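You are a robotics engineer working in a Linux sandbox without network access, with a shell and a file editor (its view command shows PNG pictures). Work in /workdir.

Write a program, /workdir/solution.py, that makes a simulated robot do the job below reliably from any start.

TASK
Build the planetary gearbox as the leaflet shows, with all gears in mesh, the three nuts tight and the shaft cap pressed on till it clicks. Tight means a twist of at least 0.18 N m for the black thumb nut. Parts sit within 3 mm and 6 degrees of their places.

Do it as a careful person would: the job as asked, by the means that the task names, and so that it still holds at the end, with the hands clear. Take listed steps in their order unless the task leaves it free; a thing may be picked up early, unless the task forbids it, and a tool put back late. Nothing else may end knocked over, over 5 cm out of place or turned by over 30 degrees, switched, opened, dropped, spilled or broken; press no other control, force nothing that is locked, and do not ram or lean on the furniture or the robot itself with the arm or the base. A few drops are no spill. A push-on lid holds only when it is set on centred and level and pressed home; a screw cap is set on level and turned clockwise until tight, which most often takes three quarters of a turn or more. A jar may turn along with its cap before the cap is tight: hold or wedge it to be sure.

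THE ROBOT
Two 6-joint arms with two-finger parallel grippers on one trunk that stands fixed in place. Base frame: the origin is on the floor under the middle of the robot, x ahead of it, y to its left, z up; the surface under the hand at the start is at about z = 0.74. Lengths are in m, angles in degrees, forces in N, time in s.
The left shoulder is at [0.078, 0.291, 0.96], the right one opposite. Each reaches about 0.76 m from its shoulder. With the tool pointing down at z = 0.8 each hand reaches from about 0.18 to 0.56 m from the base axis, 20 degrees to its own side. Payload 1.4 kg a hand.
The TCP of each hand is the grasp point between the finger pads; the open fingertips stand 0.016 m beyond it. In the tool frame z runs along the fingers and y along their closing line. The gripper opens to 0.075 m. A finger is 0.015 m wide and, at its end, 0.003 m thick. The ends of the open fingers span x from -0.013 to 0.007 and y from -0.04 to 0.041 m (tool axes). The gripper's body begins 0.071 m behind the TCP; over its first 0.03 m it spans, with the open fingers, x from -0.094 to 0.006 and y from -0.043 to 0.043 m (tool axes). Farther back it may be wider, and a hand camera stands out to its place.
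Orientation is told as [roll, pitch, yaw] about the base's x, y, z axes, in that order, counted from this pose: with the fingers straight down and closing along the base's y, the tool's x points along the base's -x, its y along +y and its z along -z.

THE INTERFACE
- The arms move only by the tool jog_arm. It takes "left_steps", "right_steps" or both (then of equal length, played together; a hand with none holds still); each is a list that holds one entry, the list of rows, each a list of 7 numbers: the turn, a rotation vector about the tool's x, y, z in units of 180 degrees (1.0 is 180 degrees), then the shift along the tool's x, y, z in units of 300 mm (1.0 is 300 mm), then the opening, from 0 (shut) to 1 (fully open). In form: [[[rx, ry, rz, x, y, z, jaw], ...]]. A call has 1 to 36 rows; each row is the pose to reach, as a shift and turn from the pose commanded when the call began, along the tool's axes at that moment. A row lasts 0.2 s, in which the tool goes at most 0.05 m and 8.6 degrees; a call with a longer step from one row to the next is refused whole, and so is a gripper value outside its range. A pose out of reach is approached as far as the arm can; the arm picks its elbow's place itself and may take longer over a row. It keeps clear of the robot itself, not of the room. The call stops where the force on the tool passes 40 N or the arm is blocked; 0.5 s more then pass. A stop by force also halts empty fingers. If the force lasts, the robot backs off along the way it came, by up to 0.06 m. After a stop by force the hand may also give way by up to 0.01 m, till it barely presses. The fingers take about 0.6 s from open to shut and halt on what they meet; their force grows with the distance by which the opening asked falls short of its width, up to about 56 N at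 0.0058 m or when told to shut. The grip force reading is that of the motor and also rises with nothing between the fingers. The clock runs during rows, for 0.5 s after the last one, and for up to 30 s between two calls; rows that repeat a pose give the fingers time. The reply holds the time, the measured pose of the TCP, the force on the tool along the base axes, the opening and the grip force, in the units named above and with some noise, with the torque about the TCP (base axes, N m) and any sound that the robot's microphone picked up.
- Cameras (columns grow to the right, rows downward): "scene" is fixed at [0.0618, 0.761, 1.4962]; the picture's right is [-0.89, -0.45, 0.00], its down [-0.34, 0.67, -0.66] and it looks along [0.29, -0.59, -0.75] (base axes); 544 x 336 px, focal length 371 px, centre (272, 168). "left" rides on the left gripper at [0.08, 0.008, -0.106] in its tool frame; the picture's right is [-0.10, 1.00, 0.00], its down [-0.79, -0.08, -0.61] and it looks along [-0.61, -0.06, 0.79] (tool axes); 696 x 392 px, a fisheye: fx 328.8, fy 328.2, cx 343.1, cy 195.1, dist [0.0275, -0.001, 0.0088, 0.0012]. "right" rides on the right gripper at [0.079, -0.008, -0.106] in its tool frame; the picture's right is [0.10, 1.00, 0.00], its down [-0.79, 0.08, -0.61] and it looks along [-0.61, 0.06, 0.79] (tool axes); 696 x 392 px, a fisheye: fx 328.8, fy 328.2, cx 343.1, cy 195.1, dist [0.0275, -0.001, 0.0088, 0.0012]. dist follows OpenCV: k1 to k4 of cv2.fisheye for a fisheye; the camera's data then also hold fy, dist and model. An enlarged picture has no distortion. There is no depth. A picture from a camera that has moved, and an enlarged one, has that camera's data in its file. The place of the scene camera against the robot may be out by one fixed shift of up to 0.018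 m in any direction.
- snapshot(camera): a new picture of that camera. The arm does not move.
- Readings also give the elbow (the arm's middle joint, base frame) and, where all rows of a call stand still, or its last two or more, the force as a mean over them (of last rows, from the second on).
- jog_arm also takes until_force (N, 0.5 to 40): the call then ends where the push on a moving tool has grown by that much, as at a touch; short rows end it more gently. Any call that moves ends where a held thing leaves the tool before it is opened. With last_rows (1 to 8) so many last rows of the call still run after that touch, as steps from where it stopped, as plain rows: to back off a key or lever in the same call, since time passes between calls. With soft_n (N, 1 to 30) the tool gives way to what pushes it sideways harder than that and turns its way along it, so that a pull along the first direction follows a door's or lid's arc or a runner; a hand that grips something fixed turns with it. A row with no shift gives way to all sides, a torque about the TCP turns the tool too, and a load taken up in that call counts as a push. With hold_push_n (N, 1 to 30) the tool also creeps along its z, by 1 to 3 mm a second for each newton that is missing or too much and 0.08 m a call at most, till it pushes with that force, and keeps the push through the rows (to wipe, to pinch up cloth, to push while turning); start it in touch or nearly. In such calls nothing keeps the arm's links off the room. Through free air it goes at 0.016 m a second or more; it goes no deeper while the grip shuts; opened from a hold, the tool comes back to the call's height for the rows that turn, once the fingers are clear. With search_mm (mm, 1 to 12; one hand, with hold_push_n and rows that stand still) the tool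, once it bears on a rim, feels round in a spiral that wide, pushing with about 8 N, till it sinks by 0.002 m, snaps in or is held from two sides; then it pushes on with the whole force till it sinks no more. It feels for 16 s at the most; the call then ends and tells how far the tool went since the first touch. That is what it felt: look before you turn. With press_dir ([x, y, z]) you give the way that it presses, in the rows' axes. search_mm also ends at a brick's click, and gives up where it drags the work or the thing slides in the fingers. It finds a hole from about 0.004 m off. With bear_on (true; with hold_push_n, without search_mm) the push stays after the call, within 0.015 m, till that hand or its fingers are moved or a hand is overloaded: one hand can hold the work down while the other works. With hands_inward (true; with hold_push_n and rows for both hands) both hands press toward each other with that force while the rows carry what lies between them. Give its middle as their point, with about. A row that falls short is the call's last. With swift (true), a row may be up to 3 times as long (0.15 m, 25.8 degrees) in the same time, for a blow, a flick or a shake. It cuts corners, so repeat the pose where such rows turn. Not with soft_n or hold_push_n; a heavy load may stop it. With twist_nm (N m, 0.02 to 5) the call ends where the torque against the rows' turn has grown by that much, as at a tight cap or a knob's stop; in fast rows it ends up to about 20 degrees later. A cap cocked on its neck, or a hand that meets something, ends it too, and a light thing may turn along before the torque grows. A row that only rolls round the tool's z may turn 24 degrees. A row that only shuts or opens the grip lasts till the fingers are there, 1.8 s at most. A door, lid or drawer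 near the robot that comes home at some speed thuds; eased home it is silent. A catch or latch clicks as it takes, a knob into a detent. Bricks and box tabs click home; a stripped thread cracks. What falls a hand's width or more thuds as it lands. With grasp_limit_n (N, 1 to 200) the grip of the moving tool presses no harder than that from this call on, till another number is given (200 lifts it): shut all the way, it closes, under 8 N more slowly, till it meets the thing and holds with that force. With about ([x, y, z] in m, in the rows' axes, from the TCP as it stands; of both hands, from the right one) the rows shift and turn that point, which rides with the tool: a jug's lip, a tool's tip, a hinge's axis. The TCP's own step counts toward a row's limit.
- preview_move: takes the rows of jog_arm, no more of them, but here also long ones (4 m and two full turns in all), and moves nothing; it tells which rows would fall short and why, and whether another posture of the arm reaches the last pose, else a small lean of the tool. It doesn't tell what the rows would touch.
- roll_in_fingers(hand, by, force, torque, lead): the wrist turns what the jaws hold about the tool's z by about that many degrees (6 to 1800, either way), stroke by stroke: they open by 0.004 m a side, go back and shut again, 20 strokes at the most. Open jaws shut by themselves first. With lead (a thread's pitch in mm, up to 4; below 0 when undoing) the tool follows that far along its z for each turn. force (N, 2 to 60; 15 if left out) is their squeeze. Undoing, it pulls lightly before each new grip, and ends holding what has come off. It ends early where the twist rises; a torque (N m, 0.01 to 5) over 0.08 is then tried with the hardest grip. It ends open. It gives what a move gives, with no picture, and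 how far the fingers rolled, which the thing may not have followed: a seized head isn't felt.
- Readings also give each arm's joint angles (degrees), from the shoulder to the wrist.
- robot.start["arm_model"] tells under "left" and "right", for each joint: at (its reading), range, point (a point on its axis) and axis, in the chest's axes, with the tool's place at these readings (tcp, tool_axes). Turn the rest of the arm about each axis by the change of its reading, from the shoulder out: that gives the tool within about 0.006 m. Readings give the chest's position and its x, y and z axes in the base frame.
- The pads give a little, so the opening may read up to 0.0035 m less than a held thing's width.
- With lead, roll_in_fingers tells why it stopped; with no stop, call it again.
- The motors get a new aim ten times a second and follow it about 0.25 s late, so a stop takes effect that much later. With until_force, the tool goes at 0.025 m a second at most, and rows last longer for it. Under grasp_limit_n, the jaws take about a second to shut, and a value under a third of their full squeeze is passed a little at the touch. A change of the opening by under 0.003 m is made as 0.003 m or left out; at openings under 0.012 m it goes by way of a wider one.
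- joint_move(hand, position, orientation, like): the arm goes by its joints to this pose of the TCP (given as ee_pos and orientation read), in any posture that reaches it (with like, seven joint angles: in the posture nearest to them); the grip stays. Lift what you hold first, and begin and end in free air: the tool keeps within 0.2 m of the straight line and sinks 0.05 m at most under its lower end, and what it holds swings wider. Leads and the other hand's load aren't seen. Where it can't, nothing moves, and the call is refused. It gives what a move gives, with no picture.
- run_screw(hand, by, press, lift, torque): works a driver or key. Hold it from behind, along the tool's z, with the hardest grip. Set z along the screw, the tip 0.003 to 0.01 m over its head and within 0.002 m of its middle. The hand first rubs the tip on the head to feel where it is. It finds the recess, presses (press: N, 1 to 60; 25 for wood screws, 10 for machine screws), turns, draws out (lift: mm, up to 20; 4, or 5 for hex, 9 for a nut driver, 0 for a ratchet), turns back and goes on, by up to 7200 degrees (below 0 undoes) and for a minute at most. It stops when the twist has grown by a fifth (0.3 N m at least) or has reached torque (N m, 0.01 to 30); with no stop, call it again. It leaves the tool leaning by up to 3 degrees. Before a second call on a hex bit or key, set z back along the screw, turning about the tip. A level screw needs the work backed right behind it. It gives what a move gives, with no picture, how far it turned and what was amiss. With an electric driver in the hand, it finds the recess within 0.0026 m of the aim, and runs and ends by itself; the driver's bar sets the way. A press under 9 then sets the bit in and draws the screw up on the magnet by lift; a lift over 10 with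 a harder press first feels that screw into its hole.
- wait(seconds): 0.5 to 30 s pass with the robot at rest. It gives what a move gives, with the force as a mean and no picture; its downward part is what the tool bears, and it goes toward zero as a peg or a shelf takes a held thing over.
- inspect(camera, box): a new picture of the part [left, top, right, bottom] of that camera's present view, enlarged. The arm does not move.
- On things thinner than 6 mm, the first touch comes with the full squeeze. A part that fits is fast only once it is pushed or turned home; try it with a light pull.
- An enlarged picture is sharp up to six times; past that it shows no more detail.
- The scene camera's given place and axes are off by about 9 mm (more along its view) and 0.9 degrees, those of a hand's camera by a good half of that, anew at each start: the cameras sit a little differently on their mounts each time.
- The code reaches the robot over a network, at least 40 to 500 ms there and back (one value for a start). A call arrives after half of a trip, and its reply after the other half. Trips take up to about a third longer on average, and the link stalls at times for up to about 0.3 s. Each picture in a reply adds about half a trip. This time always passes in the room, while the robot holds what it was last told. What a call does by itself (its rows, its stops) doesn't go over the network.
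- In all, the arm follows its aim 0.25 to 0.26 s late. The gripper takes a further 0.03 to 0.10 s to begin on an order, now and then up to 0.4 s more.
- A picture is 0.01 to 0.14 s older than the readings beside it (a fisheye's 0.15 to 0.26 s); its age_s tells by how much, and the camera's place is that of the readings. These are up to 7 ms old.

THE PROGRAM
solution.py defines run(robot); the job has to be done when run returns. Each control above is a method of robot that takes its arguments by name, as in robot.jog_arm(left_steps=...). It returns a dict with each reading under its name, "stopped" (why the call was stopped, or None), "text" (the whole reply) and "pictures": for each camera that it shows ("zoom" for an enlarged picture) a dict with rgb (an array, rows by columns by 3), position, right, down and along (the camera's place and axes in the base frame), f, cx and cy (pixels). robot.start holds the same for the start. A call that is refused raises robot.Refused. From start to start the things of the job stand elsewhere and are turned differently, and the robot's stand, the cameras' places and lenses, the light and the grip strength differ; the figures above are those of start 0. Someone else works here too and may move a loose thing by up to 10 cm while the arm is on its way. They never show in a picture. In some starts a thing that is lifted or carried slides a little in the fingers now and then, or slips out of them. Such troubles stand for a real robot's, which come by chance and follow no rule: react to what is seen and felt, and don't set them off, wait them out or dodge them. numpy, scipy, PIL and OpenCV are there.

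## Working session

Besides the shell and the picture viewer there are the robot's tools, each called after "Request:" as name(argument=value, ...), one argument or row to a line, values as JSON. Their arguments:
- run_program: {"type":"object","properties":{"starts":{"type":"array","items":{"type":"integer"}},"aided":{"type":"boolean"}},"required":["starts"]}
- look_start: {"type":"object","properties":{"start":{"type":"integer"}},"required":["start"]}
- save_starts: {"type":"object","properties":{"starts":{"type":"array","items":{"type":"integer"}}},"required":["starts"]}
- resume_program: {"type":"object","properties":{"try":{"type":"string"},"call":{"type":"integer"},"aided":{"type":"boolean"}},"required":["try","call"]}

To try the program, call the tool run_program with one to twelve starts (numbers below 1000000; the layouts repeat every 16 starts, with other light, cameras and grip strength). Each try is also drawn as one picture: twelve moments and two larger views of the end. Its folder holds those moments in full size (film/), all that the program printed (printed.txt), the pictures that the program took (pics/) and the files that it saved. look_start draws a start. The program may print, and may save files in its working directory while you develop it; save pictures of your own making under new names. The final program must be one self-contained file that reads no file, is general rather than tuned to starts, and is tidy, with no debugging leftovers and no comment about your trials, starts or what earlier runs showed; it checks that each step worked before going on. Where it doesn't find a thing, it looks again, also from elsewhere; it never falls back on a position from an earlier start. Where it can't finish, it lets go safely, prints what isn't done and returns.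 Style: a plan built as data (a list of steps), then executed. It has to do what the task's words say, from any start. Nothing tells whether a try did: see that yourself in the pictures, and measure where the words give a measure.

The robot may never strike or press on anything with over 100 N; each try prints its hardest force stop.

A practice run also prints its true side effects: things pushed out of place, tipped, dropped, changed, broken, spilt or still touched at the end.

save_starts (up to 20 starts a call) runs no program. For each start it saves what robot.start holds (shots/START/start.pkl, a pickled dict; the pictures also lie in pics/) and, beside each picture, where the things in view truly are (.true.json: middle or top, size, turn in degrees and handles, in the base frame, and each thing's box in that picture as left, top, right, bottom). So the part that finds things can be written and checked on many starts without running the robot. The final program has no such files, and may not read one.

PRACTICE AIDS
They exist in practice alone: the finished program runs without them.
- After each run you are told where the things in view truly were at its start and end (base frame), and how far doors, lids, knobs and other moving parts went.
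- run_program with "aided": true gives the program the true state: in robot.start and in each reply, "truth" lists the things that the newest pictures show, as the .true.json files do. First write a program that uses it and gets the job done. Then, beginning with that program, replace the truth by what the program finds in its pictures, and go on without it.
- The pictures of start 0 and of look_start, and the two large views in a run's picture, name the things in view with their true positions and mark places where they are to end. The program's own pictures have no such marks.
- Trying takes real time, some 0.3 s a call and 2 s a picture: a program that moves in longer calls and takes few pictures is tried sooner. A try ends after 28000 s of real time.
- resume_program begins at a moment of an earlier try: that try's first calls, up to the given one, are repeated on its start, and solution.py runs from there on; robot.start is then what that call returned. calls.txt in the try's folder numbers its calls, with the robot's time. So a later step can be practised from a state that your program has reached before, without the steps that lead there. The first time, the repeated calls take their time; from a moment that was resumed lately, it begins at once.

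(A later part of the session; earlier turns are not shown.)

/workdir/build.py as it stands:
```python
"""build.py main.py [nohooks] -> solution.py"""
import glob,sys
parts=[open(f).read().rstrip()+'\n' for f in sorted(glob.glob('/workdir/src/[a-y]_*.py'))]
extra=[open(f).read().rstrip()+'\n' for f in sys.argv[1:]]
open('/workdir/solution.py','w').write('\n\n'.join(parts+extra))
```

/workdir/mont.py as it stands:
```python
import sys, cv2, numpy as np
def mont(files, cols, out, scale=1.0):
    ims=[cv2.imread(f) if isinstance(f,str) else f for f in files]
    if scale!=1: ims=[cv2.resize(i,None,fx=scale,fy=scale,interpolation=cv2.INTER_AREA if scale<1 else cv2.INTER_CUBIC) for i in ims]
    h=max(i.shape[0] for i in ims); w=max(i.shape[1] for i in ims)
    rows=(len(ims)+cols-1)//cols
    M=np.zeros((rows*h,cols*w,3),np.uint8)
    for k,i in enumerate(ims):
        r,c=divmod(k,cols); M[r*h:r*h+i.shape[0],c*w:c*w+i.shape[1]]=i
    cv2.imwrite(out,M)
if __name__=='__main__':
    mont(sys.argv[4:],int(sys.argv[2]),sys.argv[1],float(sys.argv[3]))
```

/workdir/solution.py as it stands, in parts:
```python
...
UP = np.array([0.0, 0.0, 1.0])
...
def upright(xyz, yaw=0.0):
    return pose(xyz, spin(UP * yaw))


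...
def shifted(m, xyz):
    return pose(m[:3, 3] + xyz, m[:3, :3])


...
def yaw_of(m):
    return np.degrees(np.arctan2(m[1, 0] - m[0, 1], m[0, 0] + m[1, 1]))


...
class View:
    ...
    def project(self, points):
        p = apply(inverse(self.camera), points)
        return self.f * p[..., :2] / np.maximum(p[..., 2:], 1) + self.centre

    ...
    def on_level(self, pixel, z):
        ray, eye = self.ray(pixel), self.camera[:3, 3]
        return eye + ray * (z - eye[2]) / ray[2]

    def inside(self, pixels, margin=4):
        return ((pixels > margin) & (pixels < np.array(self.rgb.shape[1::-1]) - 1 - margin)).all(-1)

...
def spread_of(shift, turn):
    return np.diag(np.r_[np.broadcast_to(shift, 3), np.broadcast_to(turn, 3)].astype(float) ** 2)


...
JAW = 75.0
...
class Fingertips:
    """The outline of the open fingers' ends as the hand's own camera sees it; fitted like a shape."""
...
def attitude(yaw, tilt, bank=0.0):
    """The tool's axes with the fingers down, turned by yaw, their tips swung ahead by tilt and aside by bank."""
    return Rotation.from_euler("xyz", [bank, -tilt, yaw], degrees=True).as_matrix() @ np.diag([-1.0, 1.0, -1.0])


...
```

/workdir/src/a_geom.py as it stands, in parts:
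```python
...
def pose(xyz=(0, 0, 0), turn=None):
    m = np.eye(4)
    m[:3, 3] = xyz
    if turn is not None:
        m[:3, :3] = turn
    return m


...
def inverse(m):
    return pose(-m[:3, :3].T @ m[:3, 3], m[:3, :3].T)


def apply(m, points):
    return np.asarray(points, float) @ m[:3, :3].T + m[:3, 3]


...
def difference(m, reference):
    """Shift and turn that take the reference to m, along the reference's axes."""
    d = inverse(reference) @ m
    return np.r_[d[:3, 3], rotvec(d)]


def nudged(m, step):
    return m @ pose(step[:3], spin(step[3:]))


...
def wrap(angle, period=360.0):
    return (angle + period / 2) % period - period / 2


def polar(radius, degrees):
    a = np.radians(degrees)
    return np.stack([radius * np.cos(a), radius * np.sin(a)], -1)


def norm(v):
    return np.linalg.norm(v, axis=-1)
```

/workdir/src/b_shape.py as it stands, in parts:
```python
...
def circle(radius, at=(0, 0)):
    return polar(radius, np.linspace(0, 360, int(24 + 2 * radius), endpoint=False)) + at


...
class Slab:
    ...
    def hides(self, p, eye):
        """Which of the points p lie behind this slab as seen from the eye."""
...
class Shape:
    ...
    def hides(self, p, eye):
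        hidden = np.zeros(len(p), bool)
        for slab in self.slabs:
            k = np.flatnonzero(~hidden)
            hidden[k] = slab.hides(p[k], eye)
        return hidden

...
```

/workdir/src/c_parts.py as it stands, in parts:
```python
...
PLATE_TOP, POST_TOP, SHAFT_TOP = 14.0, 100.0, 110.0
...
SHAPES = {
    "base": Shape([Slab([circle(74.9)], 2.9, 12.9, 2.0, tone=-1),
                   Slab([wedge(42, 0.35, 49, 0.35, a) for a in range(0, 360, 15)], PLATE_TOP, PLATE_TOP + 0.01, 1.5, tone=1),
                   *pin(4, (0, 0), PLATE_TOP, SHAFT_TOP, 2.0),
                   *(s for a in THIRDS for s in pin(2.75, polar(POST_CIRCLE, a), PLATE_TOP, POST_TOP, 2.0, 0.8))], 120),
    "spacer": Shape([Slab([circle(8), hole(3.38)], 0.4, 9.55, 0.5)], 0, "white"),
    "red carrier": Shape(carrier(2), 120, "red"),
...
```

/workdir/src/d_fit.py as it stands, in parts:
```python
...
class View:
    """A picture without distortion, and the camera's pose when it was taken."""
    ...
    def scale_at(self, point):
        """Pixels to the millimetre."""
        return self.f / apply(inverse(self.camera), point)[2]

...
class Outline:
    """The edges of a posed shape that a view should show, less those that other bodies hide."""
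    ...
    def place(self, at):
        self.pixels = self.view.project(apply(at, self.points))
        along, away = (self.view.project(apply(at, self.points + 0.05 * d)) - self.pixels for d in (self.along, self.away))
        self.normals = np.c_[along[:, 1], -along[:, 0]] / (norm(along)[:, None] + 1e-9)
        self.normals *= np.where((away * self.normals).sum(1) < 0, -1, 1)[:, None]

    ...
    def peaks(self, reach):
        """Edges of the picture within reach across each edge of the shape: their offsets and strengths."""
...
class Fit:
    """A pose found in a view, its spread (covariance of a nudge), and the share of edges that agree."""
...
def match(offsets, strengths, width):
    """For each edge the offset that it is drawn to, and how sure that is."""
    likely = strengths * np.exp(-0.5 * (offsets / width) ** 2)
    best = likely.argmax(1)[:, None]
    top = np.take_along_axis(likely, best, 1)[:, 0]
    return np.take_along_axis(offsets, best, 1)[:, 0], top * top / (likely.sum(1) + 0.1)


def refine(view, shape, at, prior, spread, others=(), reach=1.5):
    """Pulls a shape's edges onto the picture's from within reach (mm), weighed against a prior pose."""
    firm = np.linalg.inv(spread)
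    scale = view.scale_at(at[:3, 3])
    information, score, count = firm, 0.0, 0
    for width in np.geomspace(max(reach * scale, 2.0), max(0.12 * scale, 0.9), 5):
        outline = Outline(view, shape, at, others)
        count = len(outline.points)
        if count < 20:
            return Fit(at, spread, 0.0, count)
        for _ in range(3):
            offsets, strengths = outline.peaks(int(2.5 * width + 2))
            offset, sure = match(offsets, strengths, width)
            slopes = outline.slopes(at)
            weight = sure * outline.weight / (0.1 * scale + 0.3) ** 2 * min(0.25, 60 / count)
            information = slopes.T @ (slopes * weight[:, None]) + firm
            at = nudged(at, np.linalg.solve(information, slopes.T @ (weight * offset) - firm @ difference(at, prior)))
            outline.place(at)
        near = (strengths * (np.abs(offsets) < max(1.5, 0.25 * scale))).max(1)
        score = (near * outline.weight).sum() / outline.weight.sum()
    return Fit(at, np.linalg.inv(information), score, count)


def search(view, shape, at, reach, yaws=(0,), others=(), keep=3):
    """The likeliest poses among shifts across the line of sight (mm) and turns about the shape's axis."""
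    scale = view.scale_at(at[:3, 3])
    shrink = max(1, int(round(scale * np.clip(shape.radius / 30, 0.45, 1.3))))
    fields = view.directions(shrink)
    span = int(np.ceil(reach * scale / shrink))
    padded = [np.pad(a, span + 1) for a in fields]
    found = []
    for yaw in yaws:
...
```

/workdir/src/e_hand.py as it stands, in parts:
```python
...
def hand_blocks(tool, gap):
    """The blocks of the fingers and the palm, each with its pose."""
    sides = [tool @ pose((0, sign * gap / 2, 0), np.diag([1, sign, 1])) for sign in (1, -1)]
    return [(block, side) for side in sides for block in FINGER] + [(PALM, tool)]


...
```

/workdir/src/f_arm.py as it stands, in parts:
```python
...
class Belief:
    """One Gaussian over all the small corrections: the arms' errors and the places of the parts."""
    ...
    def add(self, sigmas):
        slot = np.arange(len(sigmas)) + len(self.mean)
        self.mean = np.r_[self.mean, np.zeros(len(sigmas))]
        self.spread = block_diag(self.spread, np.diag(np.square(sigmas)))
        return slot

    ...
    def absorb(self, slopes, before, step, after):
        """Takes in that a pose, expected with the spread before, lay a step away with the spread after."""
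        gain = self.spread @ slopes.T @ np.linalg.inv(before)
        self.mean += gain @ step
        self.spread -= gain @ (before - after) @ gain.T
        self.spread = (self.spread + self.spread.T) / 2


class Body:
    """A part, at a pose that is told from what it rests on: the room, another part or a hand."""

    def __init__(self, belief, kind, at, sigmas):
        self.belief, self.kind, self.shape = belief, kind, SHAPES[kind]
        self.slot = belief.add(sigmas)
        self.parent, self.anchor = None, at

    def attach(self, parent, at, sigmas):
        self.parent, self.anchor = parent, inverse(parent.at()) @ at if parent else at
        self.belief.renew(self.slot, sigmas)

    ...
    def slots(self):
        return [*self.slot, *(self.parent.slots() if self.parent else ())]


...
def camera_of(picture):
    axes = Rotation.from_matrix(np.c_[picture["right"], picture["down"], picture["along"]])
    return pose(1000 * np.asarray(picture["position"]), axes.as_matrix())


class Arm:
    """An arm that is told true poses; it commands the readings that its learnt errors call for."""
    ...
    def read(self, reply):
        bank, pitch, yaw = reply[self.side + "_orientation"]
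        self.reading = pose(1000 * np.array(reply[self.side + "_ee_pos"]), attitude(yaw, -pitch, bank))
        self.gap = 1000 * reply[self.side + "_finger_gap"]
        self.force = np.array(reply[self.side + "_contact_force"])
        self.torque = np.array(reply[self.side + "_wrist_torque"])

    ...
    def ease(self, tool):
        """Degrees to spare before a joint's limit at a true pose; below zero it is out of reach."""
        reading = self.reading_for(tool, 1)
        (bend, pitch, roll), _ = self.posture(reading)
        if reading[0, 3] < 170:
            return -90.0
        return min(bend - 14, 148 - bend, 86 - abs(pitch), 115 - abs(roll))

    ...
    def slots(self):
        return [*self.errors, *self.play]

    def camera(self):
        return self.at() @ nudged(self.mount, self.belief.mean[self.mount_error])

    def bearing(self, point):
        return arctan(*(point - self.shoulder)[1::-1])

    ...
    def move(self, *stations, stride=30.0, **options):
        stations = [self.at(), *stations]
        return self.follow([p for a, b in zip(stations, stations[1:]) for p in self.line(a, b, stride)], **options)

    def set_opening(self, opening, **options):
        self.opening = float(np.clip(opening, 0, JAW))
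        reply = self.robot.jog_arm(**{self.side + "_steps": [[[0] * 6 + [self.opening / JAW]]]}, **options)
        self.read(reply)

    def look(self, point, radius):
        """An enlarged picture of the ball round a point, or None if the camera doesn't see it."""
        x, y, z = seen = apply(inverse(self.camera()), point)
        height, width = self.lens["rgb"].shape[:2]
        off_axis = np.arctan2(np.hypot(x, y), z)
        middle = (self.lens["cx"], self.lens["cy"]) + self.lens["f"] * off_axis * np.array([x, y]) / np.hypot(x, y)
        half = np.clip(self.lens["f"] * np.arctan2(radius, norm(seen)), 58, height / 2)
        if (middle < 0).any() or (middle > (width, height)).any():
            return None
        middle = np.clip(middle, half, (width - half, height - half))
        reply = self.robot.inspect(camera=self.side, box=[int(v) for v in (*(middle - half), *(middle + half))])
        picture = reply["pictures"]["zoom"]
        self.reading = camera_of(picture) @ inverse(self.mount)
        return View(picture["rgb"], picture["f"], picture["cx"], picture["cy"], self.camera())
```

View /workdir/v/m.png

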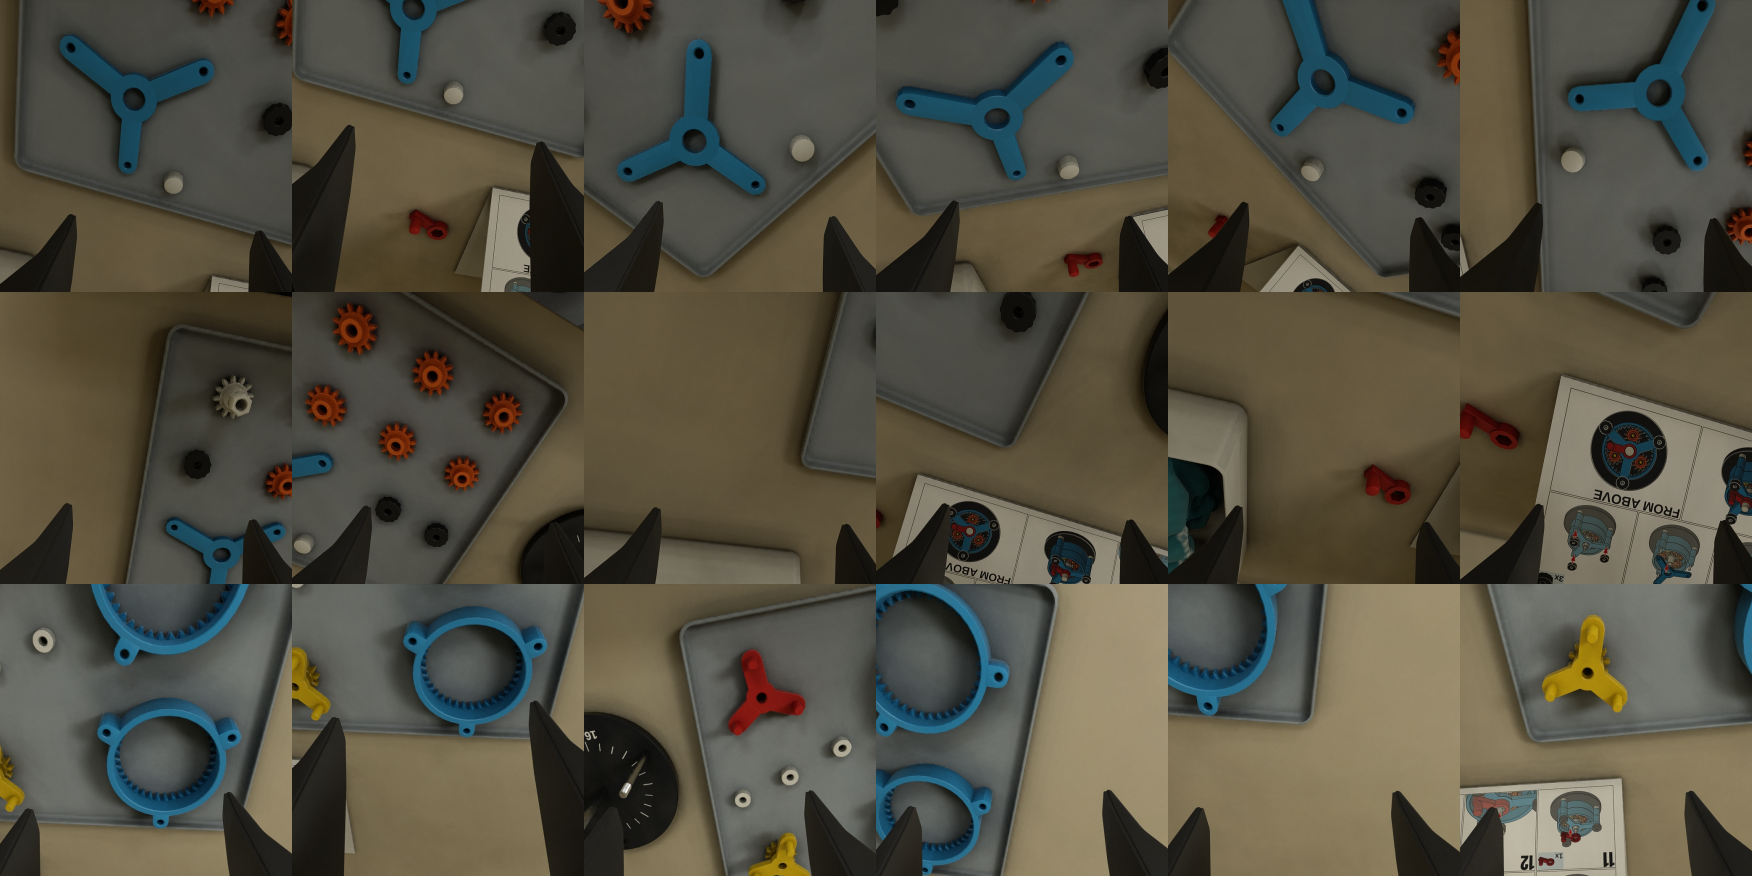

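```bash
cd /workdir && python - <<'E'
s=open('/workdir/src/d_fit.py').read()
old=s[s.index('def refine('):s.index('def search(')]
new='''def refine(view, shape, at, prior, spread, others=(), reach=1.5):
    """Pulls a shape's edges onto the picture's from within reach (mm), weighed against a prior pose."""
    firm = np.linalg.inv(spread)
    scale = view.scale_at(at[:3, 3])
    for width in np.geomspace(max(reach * scale, 2.0), max(0.12 * scale, 0.9), 5):
        outline = Outline(view, shape, at, others)
        count = len(outline.points)
        if count < 20:
            return Fit(prior, spread, 0.0, count)
        for _ in range(3):
            offsets, strengths = outline.peaks(int(2.5 * width + 2))
            offset, sure = match(offsets, strengths, width)
            own_axes = np.kron(np.eye(2), at[:3, :3].T @ prior[:3, :3])
            slopes = outline.slopes(at) @ own_axes
            weight = sure * outline.weight / (0.1 * scale + 0.3) ** 2 * min(0.25, 60 / count)
            information = slopes.T @ (slopes * weight[:, None]) + firm
            step = np.linalg.solve(information, slopes.T @ (weight * offset) - firm @ difference(at, prior))
            at = nudged(at, own_axes @ step)
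            outline.place(at)
    near = (strengths * (np.abs(offsets) < max(1.5, 0.25 * scale))).max(1)
    return Fit(at, np.linalg.inv(information), (near * outline.weight).sum() / outline.weight.sum(), count)


'''
s=s.replace(old,new)
s+='''

def best_fit(view, shape, expected, spread, others=(), most=30.0):
    """The best fit within the spread of an expected pose, searching where that is wide."""
    across = expected[:3, :3].T @ view.camera[:3, :2]
    reach = min(3 * np.sqrt(np.linalg.eigvalsh(across.T @ spread[:3, :3] @ across).max()), most)
    turn, step = min(3 * np.sqrt(spread[5, 5]), shape.period / 2), min(7.5, 150 / shape.radius)
    yaws = step * np.arange(-int(turn / step), int(turn / step) + 1)
    starts = [expected] if reach < 10 and turn < 20 else []
    if reach > 2.5 or len(yaws) > 1:
        starts += search(view, shape, expected, reach, yaws, others, 2)
    firm = np.linalg.inv(spread)

    def merit(fit):
        step = difference(fit.at, expected)
        return fit.score - 0.006 * step @ firm @ step

    fits = [refine(view, shape, at, expected, spread, others, 1.2 + shape.radius * reach / 1200) for at in starts]
    return max(fits, key=merit, default=Fit(expected, spread, 0.0, 0))
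'''
open('/workdir/src/d_fit.py','w').write(s)

s=open('/workdir/src/f_arm.py').read()
old=s[s.index('    def look(self'):]
new='''    def pixels(self, points):
        """Where points show in the fisheye's picture."""
        seen = apply(inverse(self.camera()), points)
        aside = norm(seen[..., :2]) + 1e-9
        angle = np.arctan2(aside, seen[..., 2])
        angle = angle * np.polyval([*self.lens["dist"][::-1], 1], angle ** 2)
        return (angle / aside)[..., None] * seen[..., :2] * (self.lens["f"], self.lens["fy"]) + (self.lens["cx"], self.lens["cy"])

    def picture(self, reply, name):
        self.reading = camera_of(reply["pictures"][name]) @ inverse(self.mount)
        return reply["pictures"][name]

    def overview(self):
        return self.picture(self.robot.snapshot(camera=self.side), self.side)["rgb"]

    def look(self, point, radius):
        """An enlarged picture of the ball round a point, or of the nearest that the camera sees."""
        size = np.array(self.lens["rgb"].shape[1::-1])
        half = np.clip(self.lens["f"] * np.arctan2(radius, norm(point - self.camera()[:3, 3])), 58, size[1] / 2)
        middle = np.clip(self.pixels(point), half, size - half)
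        zoom = self.picture(self.robot.inspect(camera=self.side, box=[int(v) for v in (*(middle - half), *(middle + half))]), "zoom")
        return View(zoom["rgb"], zoom["f"], zoom["cx"], zoom["cy"], self.camera())
'''
s=s.replace(old,new)
open('/workdir/src/f_arm.py','w').write(s)
E
cat > src/g_spots.py <<'E'
# ------------------------------------------------------------------ spotting things in wide pictures

TABLE = 740.0
HUES = {"red": (-25, 12), "orange": (9, 31), "yellow": (33, 66), "blue": (180, 225)}
CELL = 1.5
GROUND = np.stack(np.meshgrid(np.arange(170, 860, CELL), np.arange(-620, 760, CELL), [TABLE + 10], indexing="ij"), -1)[:, :, 0]


def disc(radius):
    return cv2.getStructuringElement(cv2.MORPH_ELLIPSE, (2 * int(radius) + 1,) * 2)


def colour_masks(rgb, scale, valid=Ellipsis):
    """Which pixels have each of the kit's colours; scale is in pixels to the millimetre."""
    rgb = np.asarray(rgb, np.float32)
    hue, saturation, value = cv2.split(cv2.cvtColor(rgb, cv2.COLOR_RGB2HSV))
    palest = rgb.min(2)
    small = cv2.resize(palest, None, fx=0.25 / scale, fy=0.25 / scale, interpolation=cv2.INTER_AREA)
    backdrop = cv2.resize(cv2.medianBlur(small.astype(np.uint8), 15), palest.shape[::-1])
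    level = np.percentile(value[valid], 80)
    masks = {name: (wrap(hue - (low + high) / 2) ** 2 < (high - low) ** 2 / 4) & (value > 0.25 * level)
             & (saturation > (0.45 if name == "blue" else 0.68)) for name, (low, high) in HUES.items()}
    masks["white"] = (palest > 1.2 * backdrop + 3) & (saturation < 0.42) & (value > 0.7 * level)
    masks["black"] = (value < 0.38 * level) & (saturation < 0.6)
    return masks


class Overview:
    """A fisheye picture laid out on the table, as if seen from straight above."""

    def __init__(self, arm):
        wide = arm.overview()
        pixels = arm.pixels(GROUND).astype(np.float32)
        self.camera = arm.camera()
        self.rgb = cv2.remap(wide, pixels, None, cv2.INTER_LINEAR)
        coarse, eye = GROUND[::4, ::4], self.camera[:3, 3]
        hidden = np.any([block.hides(apply(inverse(at), coarse.reshape(-1, 3)), apply(inverse(at), eye))
                         for block, at in hand_blocks(arm.at(), arm.gap)], 0).reshape(coarse.shape[:2])
        hidden = cv2.resize(cv2.dilate(hidden.astype(np.uint8), disc(2)), GROUND.shape[1::-1]) > 0
        self.valid = (~hidden & (norm(GROUND - eye) < 620) & (pixels > 2).all(2) & (pixels < np.array(wide.shape[1::-1]) - 3).all(2)
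                      & (norm(pixels - (arm.lens["cx"], arm.lens["cy"])) < 0.47 * wide.shape[1]))

    def spots(self):
        """Patches in the kit's colours on plain ground: colour, width (mm) and place in the camera's frame."""
        masks = colour_masks(self.rgb, 1 / CELL, self.valid)
        coloured = cv2.dilate(np.any(list(masks.values()), 0).astype(np.uint8), disc(1)) > 0
        found = []
        for colour, mask in masks.items():
            mask = cv2.morphologyEx((mask & self.valid).astype(np.uint8), cv2.MORPH_CLOSE, disc(2))
            for outline in cv2.findContours(cv2.morphologyEx(mask, cv2.MORPH_OPEN, disc(1.5)), cv2.RETR_EXTERNAL,
                                            cv2.CHAIN_APPROX_SIMPLE)[0]:
                (column, row), radius = cv2.minEnclosingCircle(outline)
                if not 9 < 2 * radius * CELL < 220:
                    continue
                rim = np.clip(polar(radius + 4, np.arange(0, 360, 6)) + (row, column), 0, np.array(mask.shape) - 1)
                rim = tuple(rim.astype(int).T)
                if self.valid[rim].mean() > 0.5 and coloured[rim][self.valid[rim]].mean() < 0.3:
                    found.append((colour, 2 * radius * CELL, apply(inverse(self.camera), GROUND[int(row), int(column)])))
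        return found
E
cat > t5.py <<'E'
from load import *
class Fake:
    def __init__(s,k): s.start=pickle.load(open(f'shots/{k}/start.pkl','rb'))
    def snapshot(s,camera): return s.start
COL=dict(red=(0,0,255),orange=(0,140,255),yellow=(0,255,255),blue=(255,100,0),white=(255,255,255),black=(255,0,255))
def show(o,sp):
    im=(255*(o.rgb[...,::-1]/255)**0.7).astype(np.uint8); im[~o.valid]//=3
    for c,w,p in sp:
        q=(apply(o.camera,p)[:2]-GROUND[0,0,:2])/CELL; cv2.circle(im,(int(q[1]),int(q[0])),int(w/2/CELL+3),COL[c],1,cv2.LINE_AA)
    return im[::-1,::-1]
if __name__=='__main__':
    ims=[]
    for k in map(int,sys.argv[2:]):
        a=Arm(Fake(k),sys.argv[1],Belief()); o=Overview(a); sp=o.spots(); ims.append(np.ascontiguousarray(show(o,sp)[60:,40:-40]))
    mont(ims,2,'v/m.png',1)
E
time python t5.py left 0 3 5 8 12 14
```

```text
real	0m1.702s
user	0m1.625s
sys	0m0.194s
```

View /workdir/v/m.png

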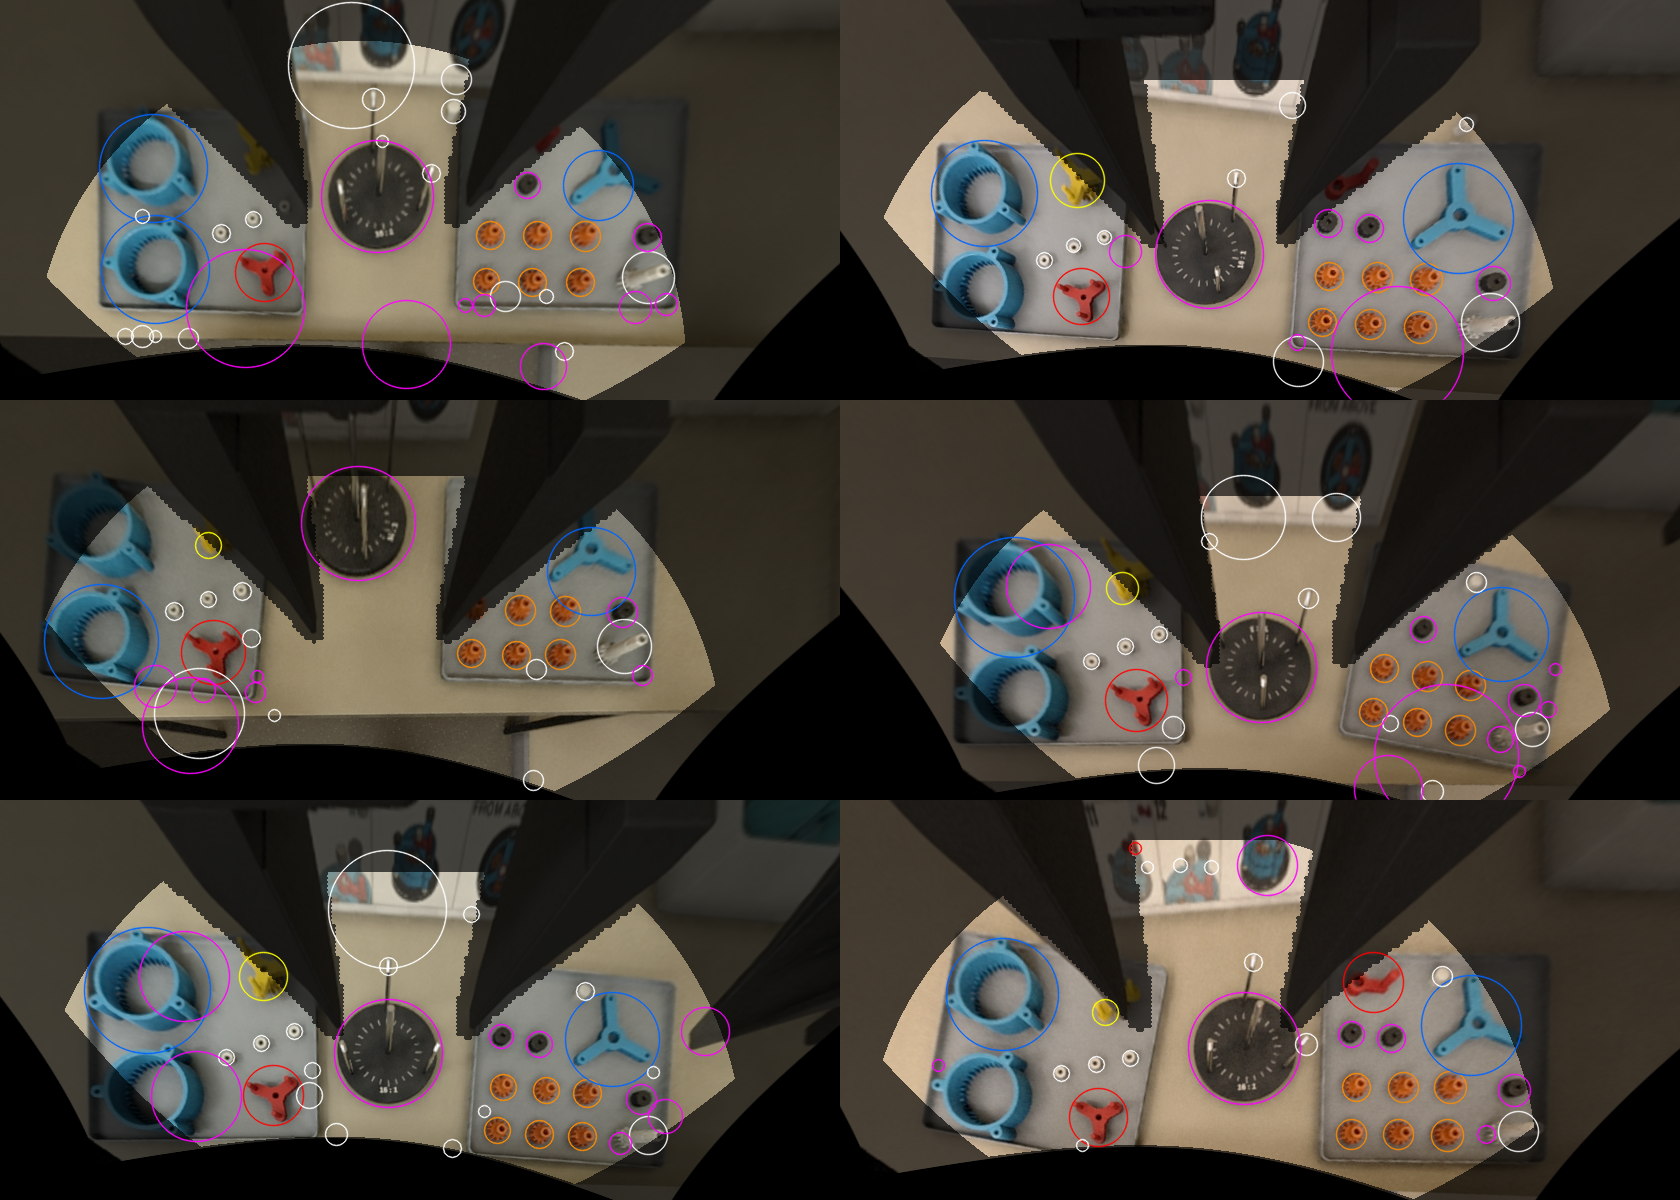

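```bash
cd /workdir && python - <<'E'
s=open('/workdir/src/g_spots.py').read()
s=s.replace('''                if not 9 < 2 * radius * CELL < 220:
                    continue
''','''                fill = cv2.contourArea(cv2.convexHull(outline)) / (np.pi * radius ** 2)
                if not 9 < 2 * radius * CELL < 220 or fill < (0.3 if colour in HUES or radius * CELL > 18 else 0.45):
                    continue
''').replace("0.47 * wide.shape[1]","0.5 * wide.shape[1]")
open('/workdir/src/g_spots.py','w').write(s)
s=open('/workdir/src/f_arm.py').read()
s=s.replace('''    def __init__(self, belief, kind, at, sigmas):
        self.belief, self.kind, self.shape = belief, kind, SHAPES[kind]
        self.slot = belief.add(sigmas)
        self.parent, self.anchor = None, at
''','''    def __init__(self, belief, kind):
        self.belief, self.kind, self.shape = belief, kind, SHAPES[kind]
        self.slot = belief.add(np.zeros(6))
        self.parent, self.anchor = None, pose()
''')
open('/workdir/src/f_arm.py','w').write(s)
s=open('/workdir/src/c_parts.py').read()
s=s.replace('''PLATE_TOP, POST_TOP, 2.0, 0.8))], 120),''','''PLATE_TOP, POST_TOP, 2.0, 0.8))],
                  120, "black"),''')
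open('/workdir/src/c_parts.py','w').write(s)
E
cat > src/h_scene.py <<'E'
# ------------------------------------------------------------------ finding the parts and keeping track of them

GOOD_FIT = 0.5
SAFE = TABLE + 150
UNKNOWN_PLACE = [8, 8, 2.5, 0.2, 0.2, 60]
HOME_SPOTS = {"left": (400, 400), "right": (400, -200)}
SEARCH_SPOTS = [(440, 110), (540, -180), (520, 420), (320, -280), (320, 480), (320, 230), (320, -40), (640, -220), (580, 200),
                (480, -420), (600, -30), (460, 600)]
CALIBRATION_VIEWS = [(-70, 0, -10), (-30, 15, 15), (30, -15, 15), (70, 0, -10)]  # turn, bank, least tilt


class Trouble(Exception):
    """A step didn't go as meant."""


class Scene:
    """The two arms, the parts that have been found, and those that are still missing."""

    def __init__(self, robot, kinds):
        self.belief = Belief()
        self.left, self.right = self.arms = [Arm(robot, side, self.belief) for side in ("left", "right")]
        self.bodies, self.missing = [], [Body(self.belief, kind) for kind in kinds]
        self.base = next(body for body in self.missing if body.kind == "base")
        self.working = None

    def use(self, arm):
        """Gets the other arm out of the way."""
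        if arm is not self.working:
            self.park(self.right if arm is self.left else self.left)
            self.working = arm
        return arm

    def park(self, arm):
        self.travel(arm, pose((270, 440 * arm.sign, TABLE + 225), attitude(30 * arm.sign, 0)))

    def travel(self, arm, end, level=SAFE, **options):
        """Goes up to a safe level, across, and down to a pose."""
        start = arm.at()
        ends = [shifted(tool, UP * max(level - tool[2, 3], 0)) for tool in (start, end)]
        if arm.move(*ends, end, stride=30 if arm.load else 42, **options)["stopped"]:
            raise Trouble("the arm was stopped on its way")

    def vantage(self, arm, point, distance, turn=0.0, bank=0.0, least_tilt=-10):
        """A pose at a safe height from which the camera sees a point clear of the fingers."""
        for tilt, farther in itertools.product(range(least_tilt, 50, 5), (0, 40, 80)):
            axes = attitude(arm.bearing(point) + turn, tilt, bank)
            tool = pose(point - axes @ ((distance + farther) * np.array([-0.33, 0, 0.944]) + arm.mount[:3, 3]), axes)
            if tool[2, 3] >= SAFE and arm.ease(tool) > 3:
                return tool
        return None

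    def in_the_way(self, arm, body):
        """All that may hide a body from an arm's camera."""
        here = body.at()[:3, 3]
        others = [(other.shape, other.at()) for other in self.bodies if other is not body]
        return [(shape, at) for shape, at in others if norm(at[:2, 3] - here[:2]) < 130] + hand_blocks(arm.at(), arm.gap)

    def sight(self, arm, view, body):
        """Fits a body in a view. Returns the fit and a function that takes it into the belief."""
        view.camera, expected = arm.camera(), body.at()
        slopes = self.belief.slopes(lambda: inverse(arm.camera()) @ body.at(), [*arm.slots(), *arm.mount_error, *body.slots()])
        ray = apply(inverse(expected), view.camera[:3, 3])
        before = slopes @ self.belief.spread @ slopes.T + spread_of(0.12, 0.05 + 4 / body.shape.radius)
        before[:3, :3] += np.outer(ray, ray) * (0.07 / body.shape.radius) ** 2
        fit = best_fit(view, body.shape, expected, before, self.in_the_way(arm, body))
        return fit, lambda: self.belief.absorb(slopes, before, difference(fit.at, expected), fit.spread)

    def observe(self, arm, view, body):
        """Whether a body is seen about where it is believed to be; if so, the belief is sharpened."""
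        fit, take = self.sight(arm, view, body)
        if fit.score >= GOOD_FIT:
            take()
        return fit.score >= GOOD_FIT

    def view_of(self, arm, body, extra=15):
        return arm.look(apply(body.at(), UP * body.shape.height / 3), max(body.shape.radius, body.shape.height / 2) + extra)

    def visit(self, arm, body, distance=260):
        """Goes to look at a body."""
        tool = self.vantage(self.use(arm), body.at()[:3, 3], distance)
        if tool is not None:
            self.travel(arm, tool, rest=2)
        return tool is not None and self.observe(arm, self.view_of(arm, body, 30), body)

    def find_fingers(self, arm):
        """Learns how the camera sits from where it sees the open fingertips."""
        view = arm.look(apply(arm.at(), (0, 0, 8)), 52)
        slopes = self.belief.slopes(lambda: inverse(arm.camera()) @ arm.at(), arm.mount_error)
        before = slopes @ self.belief.spread @ slopes.T + spread_of((0.5, 0.2, 0.5), 0.1)
        tips = Fingertips(arm.gap)
        fit = max((refine(view, tips, at, arm.at(), before, reach=2.5) for at in search(view, tips, arm.at(), 16)),
                  key=lambda fit: fit.score)
        if fit.score >= GOOD_FIT:
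            self.belief.absorb(slopes, before, difference(fit.at, arm.at()), fit.spread)

    def calibrate(self, arm, point):
        """Learns an arm's errors by looking at the largest part near a point from all sides."""
        near = [body for body in self.bodies if norm(body.at()[:2, 3] - point) < 230]
        for body in sorted(near, key=lambda body: norm(body.at()[:2, 3] - point) - 5 * body.shape.radius)[:1]:
            for turn, bank, tilt in CALIBRATION_VIEWS:
                tool = self.vantage(arm, body.at()[:3, 3], 290, turn, bank, tilt)
                if tool is not None:
                    self.travel(arm, tool, rest=2)
                    view = self.view_of(arm, body, 60)
                    for other in [body, *sorted(set(near) - {body}, key=lambda other: -other.shape.radius)]:
                        if view.inside(view.project(other.at()[:3, 3]), 50):
                            self.observe(arm, view, other)

    def discover(self, arm, spot, kinds=SHAPES):
        """Looks down on a spot of the table and takes in the missing parts round it."""
        spot = np.r_[spot, TABLE]
        tool = self.vantage(self.use(arm), spot, 350, -0.7 * arm.bearing(spot), least_tilt=10)
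        if tool is None:
            return
        self.travel(arm, tool, rest=2)
        for colour, width, seen in sorted(Overview(arm).spots(), key=lambda found: -found[1]):
            point, eye = apply(arm.camera(), seen), arm.camera()[:3, 3]
            wanted = {body.kind: body for body in self.missing if body.kind in kinds and body.shape.colour == colour
                      and body.shape.radius < width < 2.2 * body.shape.radius + body.shape.height + 8}
            if wanted and norm(point - spot) < 240 and not any(self.shows_at(body, colour, point, eye) for body in self.bodies):
                self.identify(arm, point, list(wanted.values()))

    @staticmethod
    def shows_at(body, colour, point, eye):
        """Whether a known body accounts for a patch of colour."""
        ray = (eye - point) / (eye - point)[2]
        heights = body.at()[2, 3] + np.linspace(0, body.shape.height, 5) - point[2]
        miss = norm((point + np.outer(heights, ray) - body.at()[:3, 3])[:, :2]).min()
        return miss < (0.5 * body.shape.radius + 12 if colour == body.shape.colour else body.shape.radius)

    def identify(self, arm, point, wanted):
        """Looks closer at a patch of colour and takes it for the wanted part that fits it best, if any does."""
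        view = arm.look(point, max(body.shape.radius + body.shape.height / 3 for body in wanted) + 25)
        trials = []
        for body in wanted:
            middle = view.on_level(view.project(point), TABLE + 2 + min(body.shape.height / 2, 0.3 * body.shape.radius + 12))
            body.attach(None, upright((*middle[:2], TABLE + 2.5)), UNKNOWN_PLACE)
            trials.append((*self.sight(arm, view, body), body))
        fit, _, body = max(trials, key=lambda trial: trial[0].score)
        if fit.score >= GOOD_FIT + 0.05:
            body.attach(None, upright((*fit.at[:2, 3], TABLE + 2.5), yaw_of(fit.at)), [20, 20, 2.5, 0.2, 0.2, 5])
            if self.observe(arm, view, body):
                self.missing.remove(body)
                self.bodies.append(body)

    def arm_for(self, point):
        return min(self.arms, key=lambda arm: norm(arm.shoulder[:2] - point[:2]))

    def look_for_missing(self, first=()):
        for spot in [*first, *SEARCH_SPOTS]:
            if self.missing:
                self.discover(self.arm_for(spot), spot)

    def survey(self):
        """Learns both arms' errors and finds the whole kit."""
        for arm in (self.right, self.left):
            self.use(arm).set_opening(JAW)
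            spot = HOME_SPOTS[arm.side]
            self.travel(arm, self.vantage(arm, np.r_[spot, TABLE], 350), rest=2)
            self.find_fingers(arm)
            self.discover(arm, spot, set(SHAPES) - {"base"})
            self.calibrate(arm, spot)
        for spot in SEARCH_SPOTS:
            if self.base in self.missing:
                self.discover(self.left, spot, ["base"])
        if self.base in self.missing:
            raise Trouble("the base wasn't found")
        for arm in self.arms:
            self.visit(arm, self.base, 300)
        self.look_for_missing()
E
cat > hooks.py <<'E'
# ---- dev hooks (not part of the final program)
import os, pickle, sys, time, types, io
np.set_printoptions(precision=2, suppress=True, linewidth=170)
class DEV: calls=0; n=0; views=[]; log=None; t=0.0; keep=False
def dlog(*a):
    if DEV.log is None: DEV.log=open('dev.txt','w',buffering=1)
    print(f'[{DEV.calls} {DEV.t:.0f}s]',*a,file=DEV.log)
class Counting:
    def __init__(s,robot): s.r=robot; s.start=robot.start; s.Refused=robot.Refused
    def __getattr__(s,name):
        def call(**kw):
            DEV.calls+=1
            r=getattr(s.r,name)(**kw); DEV.t=r.get('time',DEV.t); DEV.last=r
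            if name not in ('inspect','snapshot'):
                side=kw.get('hand') or ('left' if 'left_steps' in kw else 'right')
                opts={k:v for k,v in kw.items() if not k.endswith('_steps')}; rows=kw.get(side+'_steps',[[]])[0]
                extra=[l for l in r['text'].split('\n') if not l.startswith(('left','right','time','chest'))]
                dlog('  ',name,side,len(rows),opts or '',np.array(r[side+'_ee_pos'])*1000,r[side+'_orientation'],'F',r[side+'_contact_force'],'T',r[side+'_wrist_torque'],'gap %.1f'%(1000*r[side+'_finger_gap']),r[side+'_finger_force'],' | '.join(extra)[:300])
            if 'truth' in r: DEV.truth=r['truth']
            return r
        return call
def overlay(view,shape,at,others,name):
    im=np.ascontiguousarray((255*(view.rgb[...,::-1]/255)**0.7).astype(np.uint8)); o=Outline(view,shape,at,others)
    for p,w in zip(o.pixels,o.weight): cv2.circle(im,tuple(int(v) for v in p*16),16,(0,255,0) if w>0.5 else (255,0,255),-1,cv2.LINE_AA,4)
    cv2.putText(im,name,(5,24),0,0.8,(255,255,255),2); os.makedirs('fits',exist_ok=True); cv2.imwrite('fits/'+name.replace(' ','_')+'.jpg',im,[1,80])
_sight=Scene.sight
def sight(self,arm,view,body):
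    t=time.time(); exp=body.at(); fit,take=_sight(self,arm,view,body); DEV.n+=1
    name=f'{DEV.n:04d} c{DEV.calls} {body.kind} {fit.score:.2f}'
    dlog(f'fit {DEV.n}',arm.side[0],body.kind,f'score {fit.score:.2f} n {fit.count} d',difference(fit.at,exp),'at',fit.at[:3,3],f'yaw {yaw_of(fit.at):.1f} ({time.time()-t:.1f}s)')
    oth=self.in_the_way(arm,body); overlay(view,body.shape,fit.at,oth,name)
    if DEV.keep: DEV.views.append(dict(n=DEV.n,kind=body.kind,rgb=view.rgb.astype(np.uint8),f=view.f,c=view.centre,cam=view.camera,at=fit.at,exp=exp,tool=arm.at(),gap=arm.gap,score=fit.score))
    return fit,take
Scene.sight=sight
_ff=Scene.find_fingers
def ff(self,arm):
    lk=arm.look; got=[]
    arm.look=lambda *a:(got.append(lk(*a)),got[-1])[1]
    _ff(self,arm); del arm.look; v=got[0]; v.camera=arm.camera(); overlay(v,Fingertips(arm.gap),arm.at(),(),f'0000 tips {arm.side}')
    dlog('mount',arm.side,self.belief.mean[arm.mount_error])
Scene.find_fingers=ff
def dump(scene):
    sd=np.sqrt(np.diag(scene.belief.spread))
    for a in scene.arms: dlog(a.side,'errors',scene.belief.mean[a.errors],'sd',sd[a.errors],'mount',scene.belief.mean[a.mount_error],sd[a.mount_error])
    for b in scene.bodies: dlog(' ',b.kind,b.at()[:3,3],'yaw %.1f'%yaw_of(b.at()),sd[b.slot])
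    dlog('missing',[b.kind for b in scene.missing])
class Saver(pickle.Pickler):
    def persistent_id(s,o):
        if isinstance(o,Counting): return ('robot',)
        if isinstance(o,Shape): return ('shape',next(k for k,v in SHAPES.items() if v is o))
        if isinstance(o,type) and globals().get(o.__name__) is o and o.__module__==Scene.__module__: return ('class',o.__name__)
def save(obj,name):
    with open(name,'wb') as f: Saver(f).dump((obj,DEV.calls,DEV.n))
def restore(name,robot):
    class U(pickle.Unpickler):
        def persistent_load(s,p): return robot if p[0]=='robot' else SHAPES[p[1]] if p[0]=='shape' else globals()[p[1]]
    obj,DEV.calls,DEV.n=U(open(name,'rb')).load(); return obj
E
cat > m_survey.py <<'E'
KINDS=['base']+['spacer']*3+['red carrier','yellow carrier','sun','bridge','crank','cap']+['ring']*2+['planet']*6+['nut']*3
def run(robot):
    robot=Counting(robot); DEV.keep=True
    s=Scene(robot,KINDS); s.survey(); dump(s); save(s,f'state_{DEV.calls}.pkl')
    for b in [next((b for b in s.bodies if b.kind==k),None) for k in ('cap','nut','yellow carrier')]:
        if b is None: continue
        a=s.use(s.arm_for(b.at()[:3,3]))
        for turn,tilt in ((-50,0),(0,30),(50,10)):
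            ax=attitude(a.bearing(b.at()[:3,3])+turn,tilt); t=pose(b.at()[:3,3]+UP*(b.shape.height+45),ax)
            if a.ease(t)>0: s.travel(a,t,level=TABLE+100,rest=2); s.observe(a,s.view_of(a,b,12),b)
    pickle.dump(DEV.views,open('views.pkl','wb'))
    print('missing',[b.kind for b in s.missing])
E
python build.py hooks.py m_survey.py && python -c "
import runpy; runpy.run_path('solution.py')"
```

```text
(no output)
```

Request:
run_program(
  starts=[16],
)

```text
start 16: the program ran to its end; ended at 151 s after 101 calls; force stops 0; side effects: none; picture: runs/009_start16/film.png
truly, at the start (base frame, m): gearbox base middle [0.459, 0.153, 0.795], turned -80.0 degrees; red planet carrier middle [0.341, 0.321, 0.758], turned -81.0 degrees; yellow planet carrier middle [0.511, 0.327, 0.767], turned -106.0 degrees; ring gear middle [0.36, 0.48, 0.758], turned -119.0 degrees; planet gear middle [0.337, -0.01, 0.753], turned -90.0 degrees; planet gear middle [0.337, -0.078, 0.753], turned -73.0 degrees; planet gear middle [0.337, -0.146, 0.753], turned -56.0 degrees; ring gear middle [0.509, 0.492, 0.758], turned -91.0 degrees; planet gear middle [0.405, -0.014, 0.753], turned -81.0 degrees; planet gear middle [0.405, -0.082, 0.753], turned -64.0 degrees; planet gear middle [0.405, -0.15, 0.753], turned -47.0 degrees; sun gear middle [0.34, -0.22, 0.767], turned -90.0 degrees; gearbox bridge middle [0.512, -0.185, 0.748], turned -82.0 degrees; crank handle middle [0.551, -0.074, 0.76], turned -148.0 degrees; white spacer middle [0.404, 0.389, 0.749], turned -91.0 degrees; white spacer middle [0.425, 0.341, 0.749], turned -91.0 degrees
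truly, at the end (base frame, m): gearbox base middle [0.459, 0.153, 0.795], turned -80.0 degrees; red planet carrier middle [0.341, 0.321, 0.758], turned -81.0 degrees; yellow planet carrier middle [0.511, 0.327, 0.767], turned -106.0 degrees; ring gear middle [0.36, 0.48, 0.758], turned -119.0 degrees; planet gear middle [0.337, -0.01, 0.753], turned -90.0 degrees; planet gear middle [0.337, -0.078, 0.753], turned -73.0 degrees; planet gear middle [0.337, -0.146, 0.753], turned -56.0 degrees; ring gear middle [0.509, 0.492, 0.758], turned -91.0 degrees; planet gear middle [0.405, -0.014, 0.753], turned -81.0 degrees; planet gear middle [0.405, -0.082, 0.753], turned -64.0 degrees; planet gear middle [0.405, -0.15, 0.753], turned -47.0 degrees; sun gear middle [0.34, -0.22, 0.767], turned -90.0 degrees; gearbox bridge middle [0.512, -0.185, 0.748], turned -82.0 degrees; crank handle middle [0.551, -0.074, 0.76], turned -148.0 degrees; white spacer middle [0.404, 0.389, 0.749], turned -91.0 degrees; white spacer middle [0.425, 0.341, 0.749], turned -91.0 degrees
missing []
```

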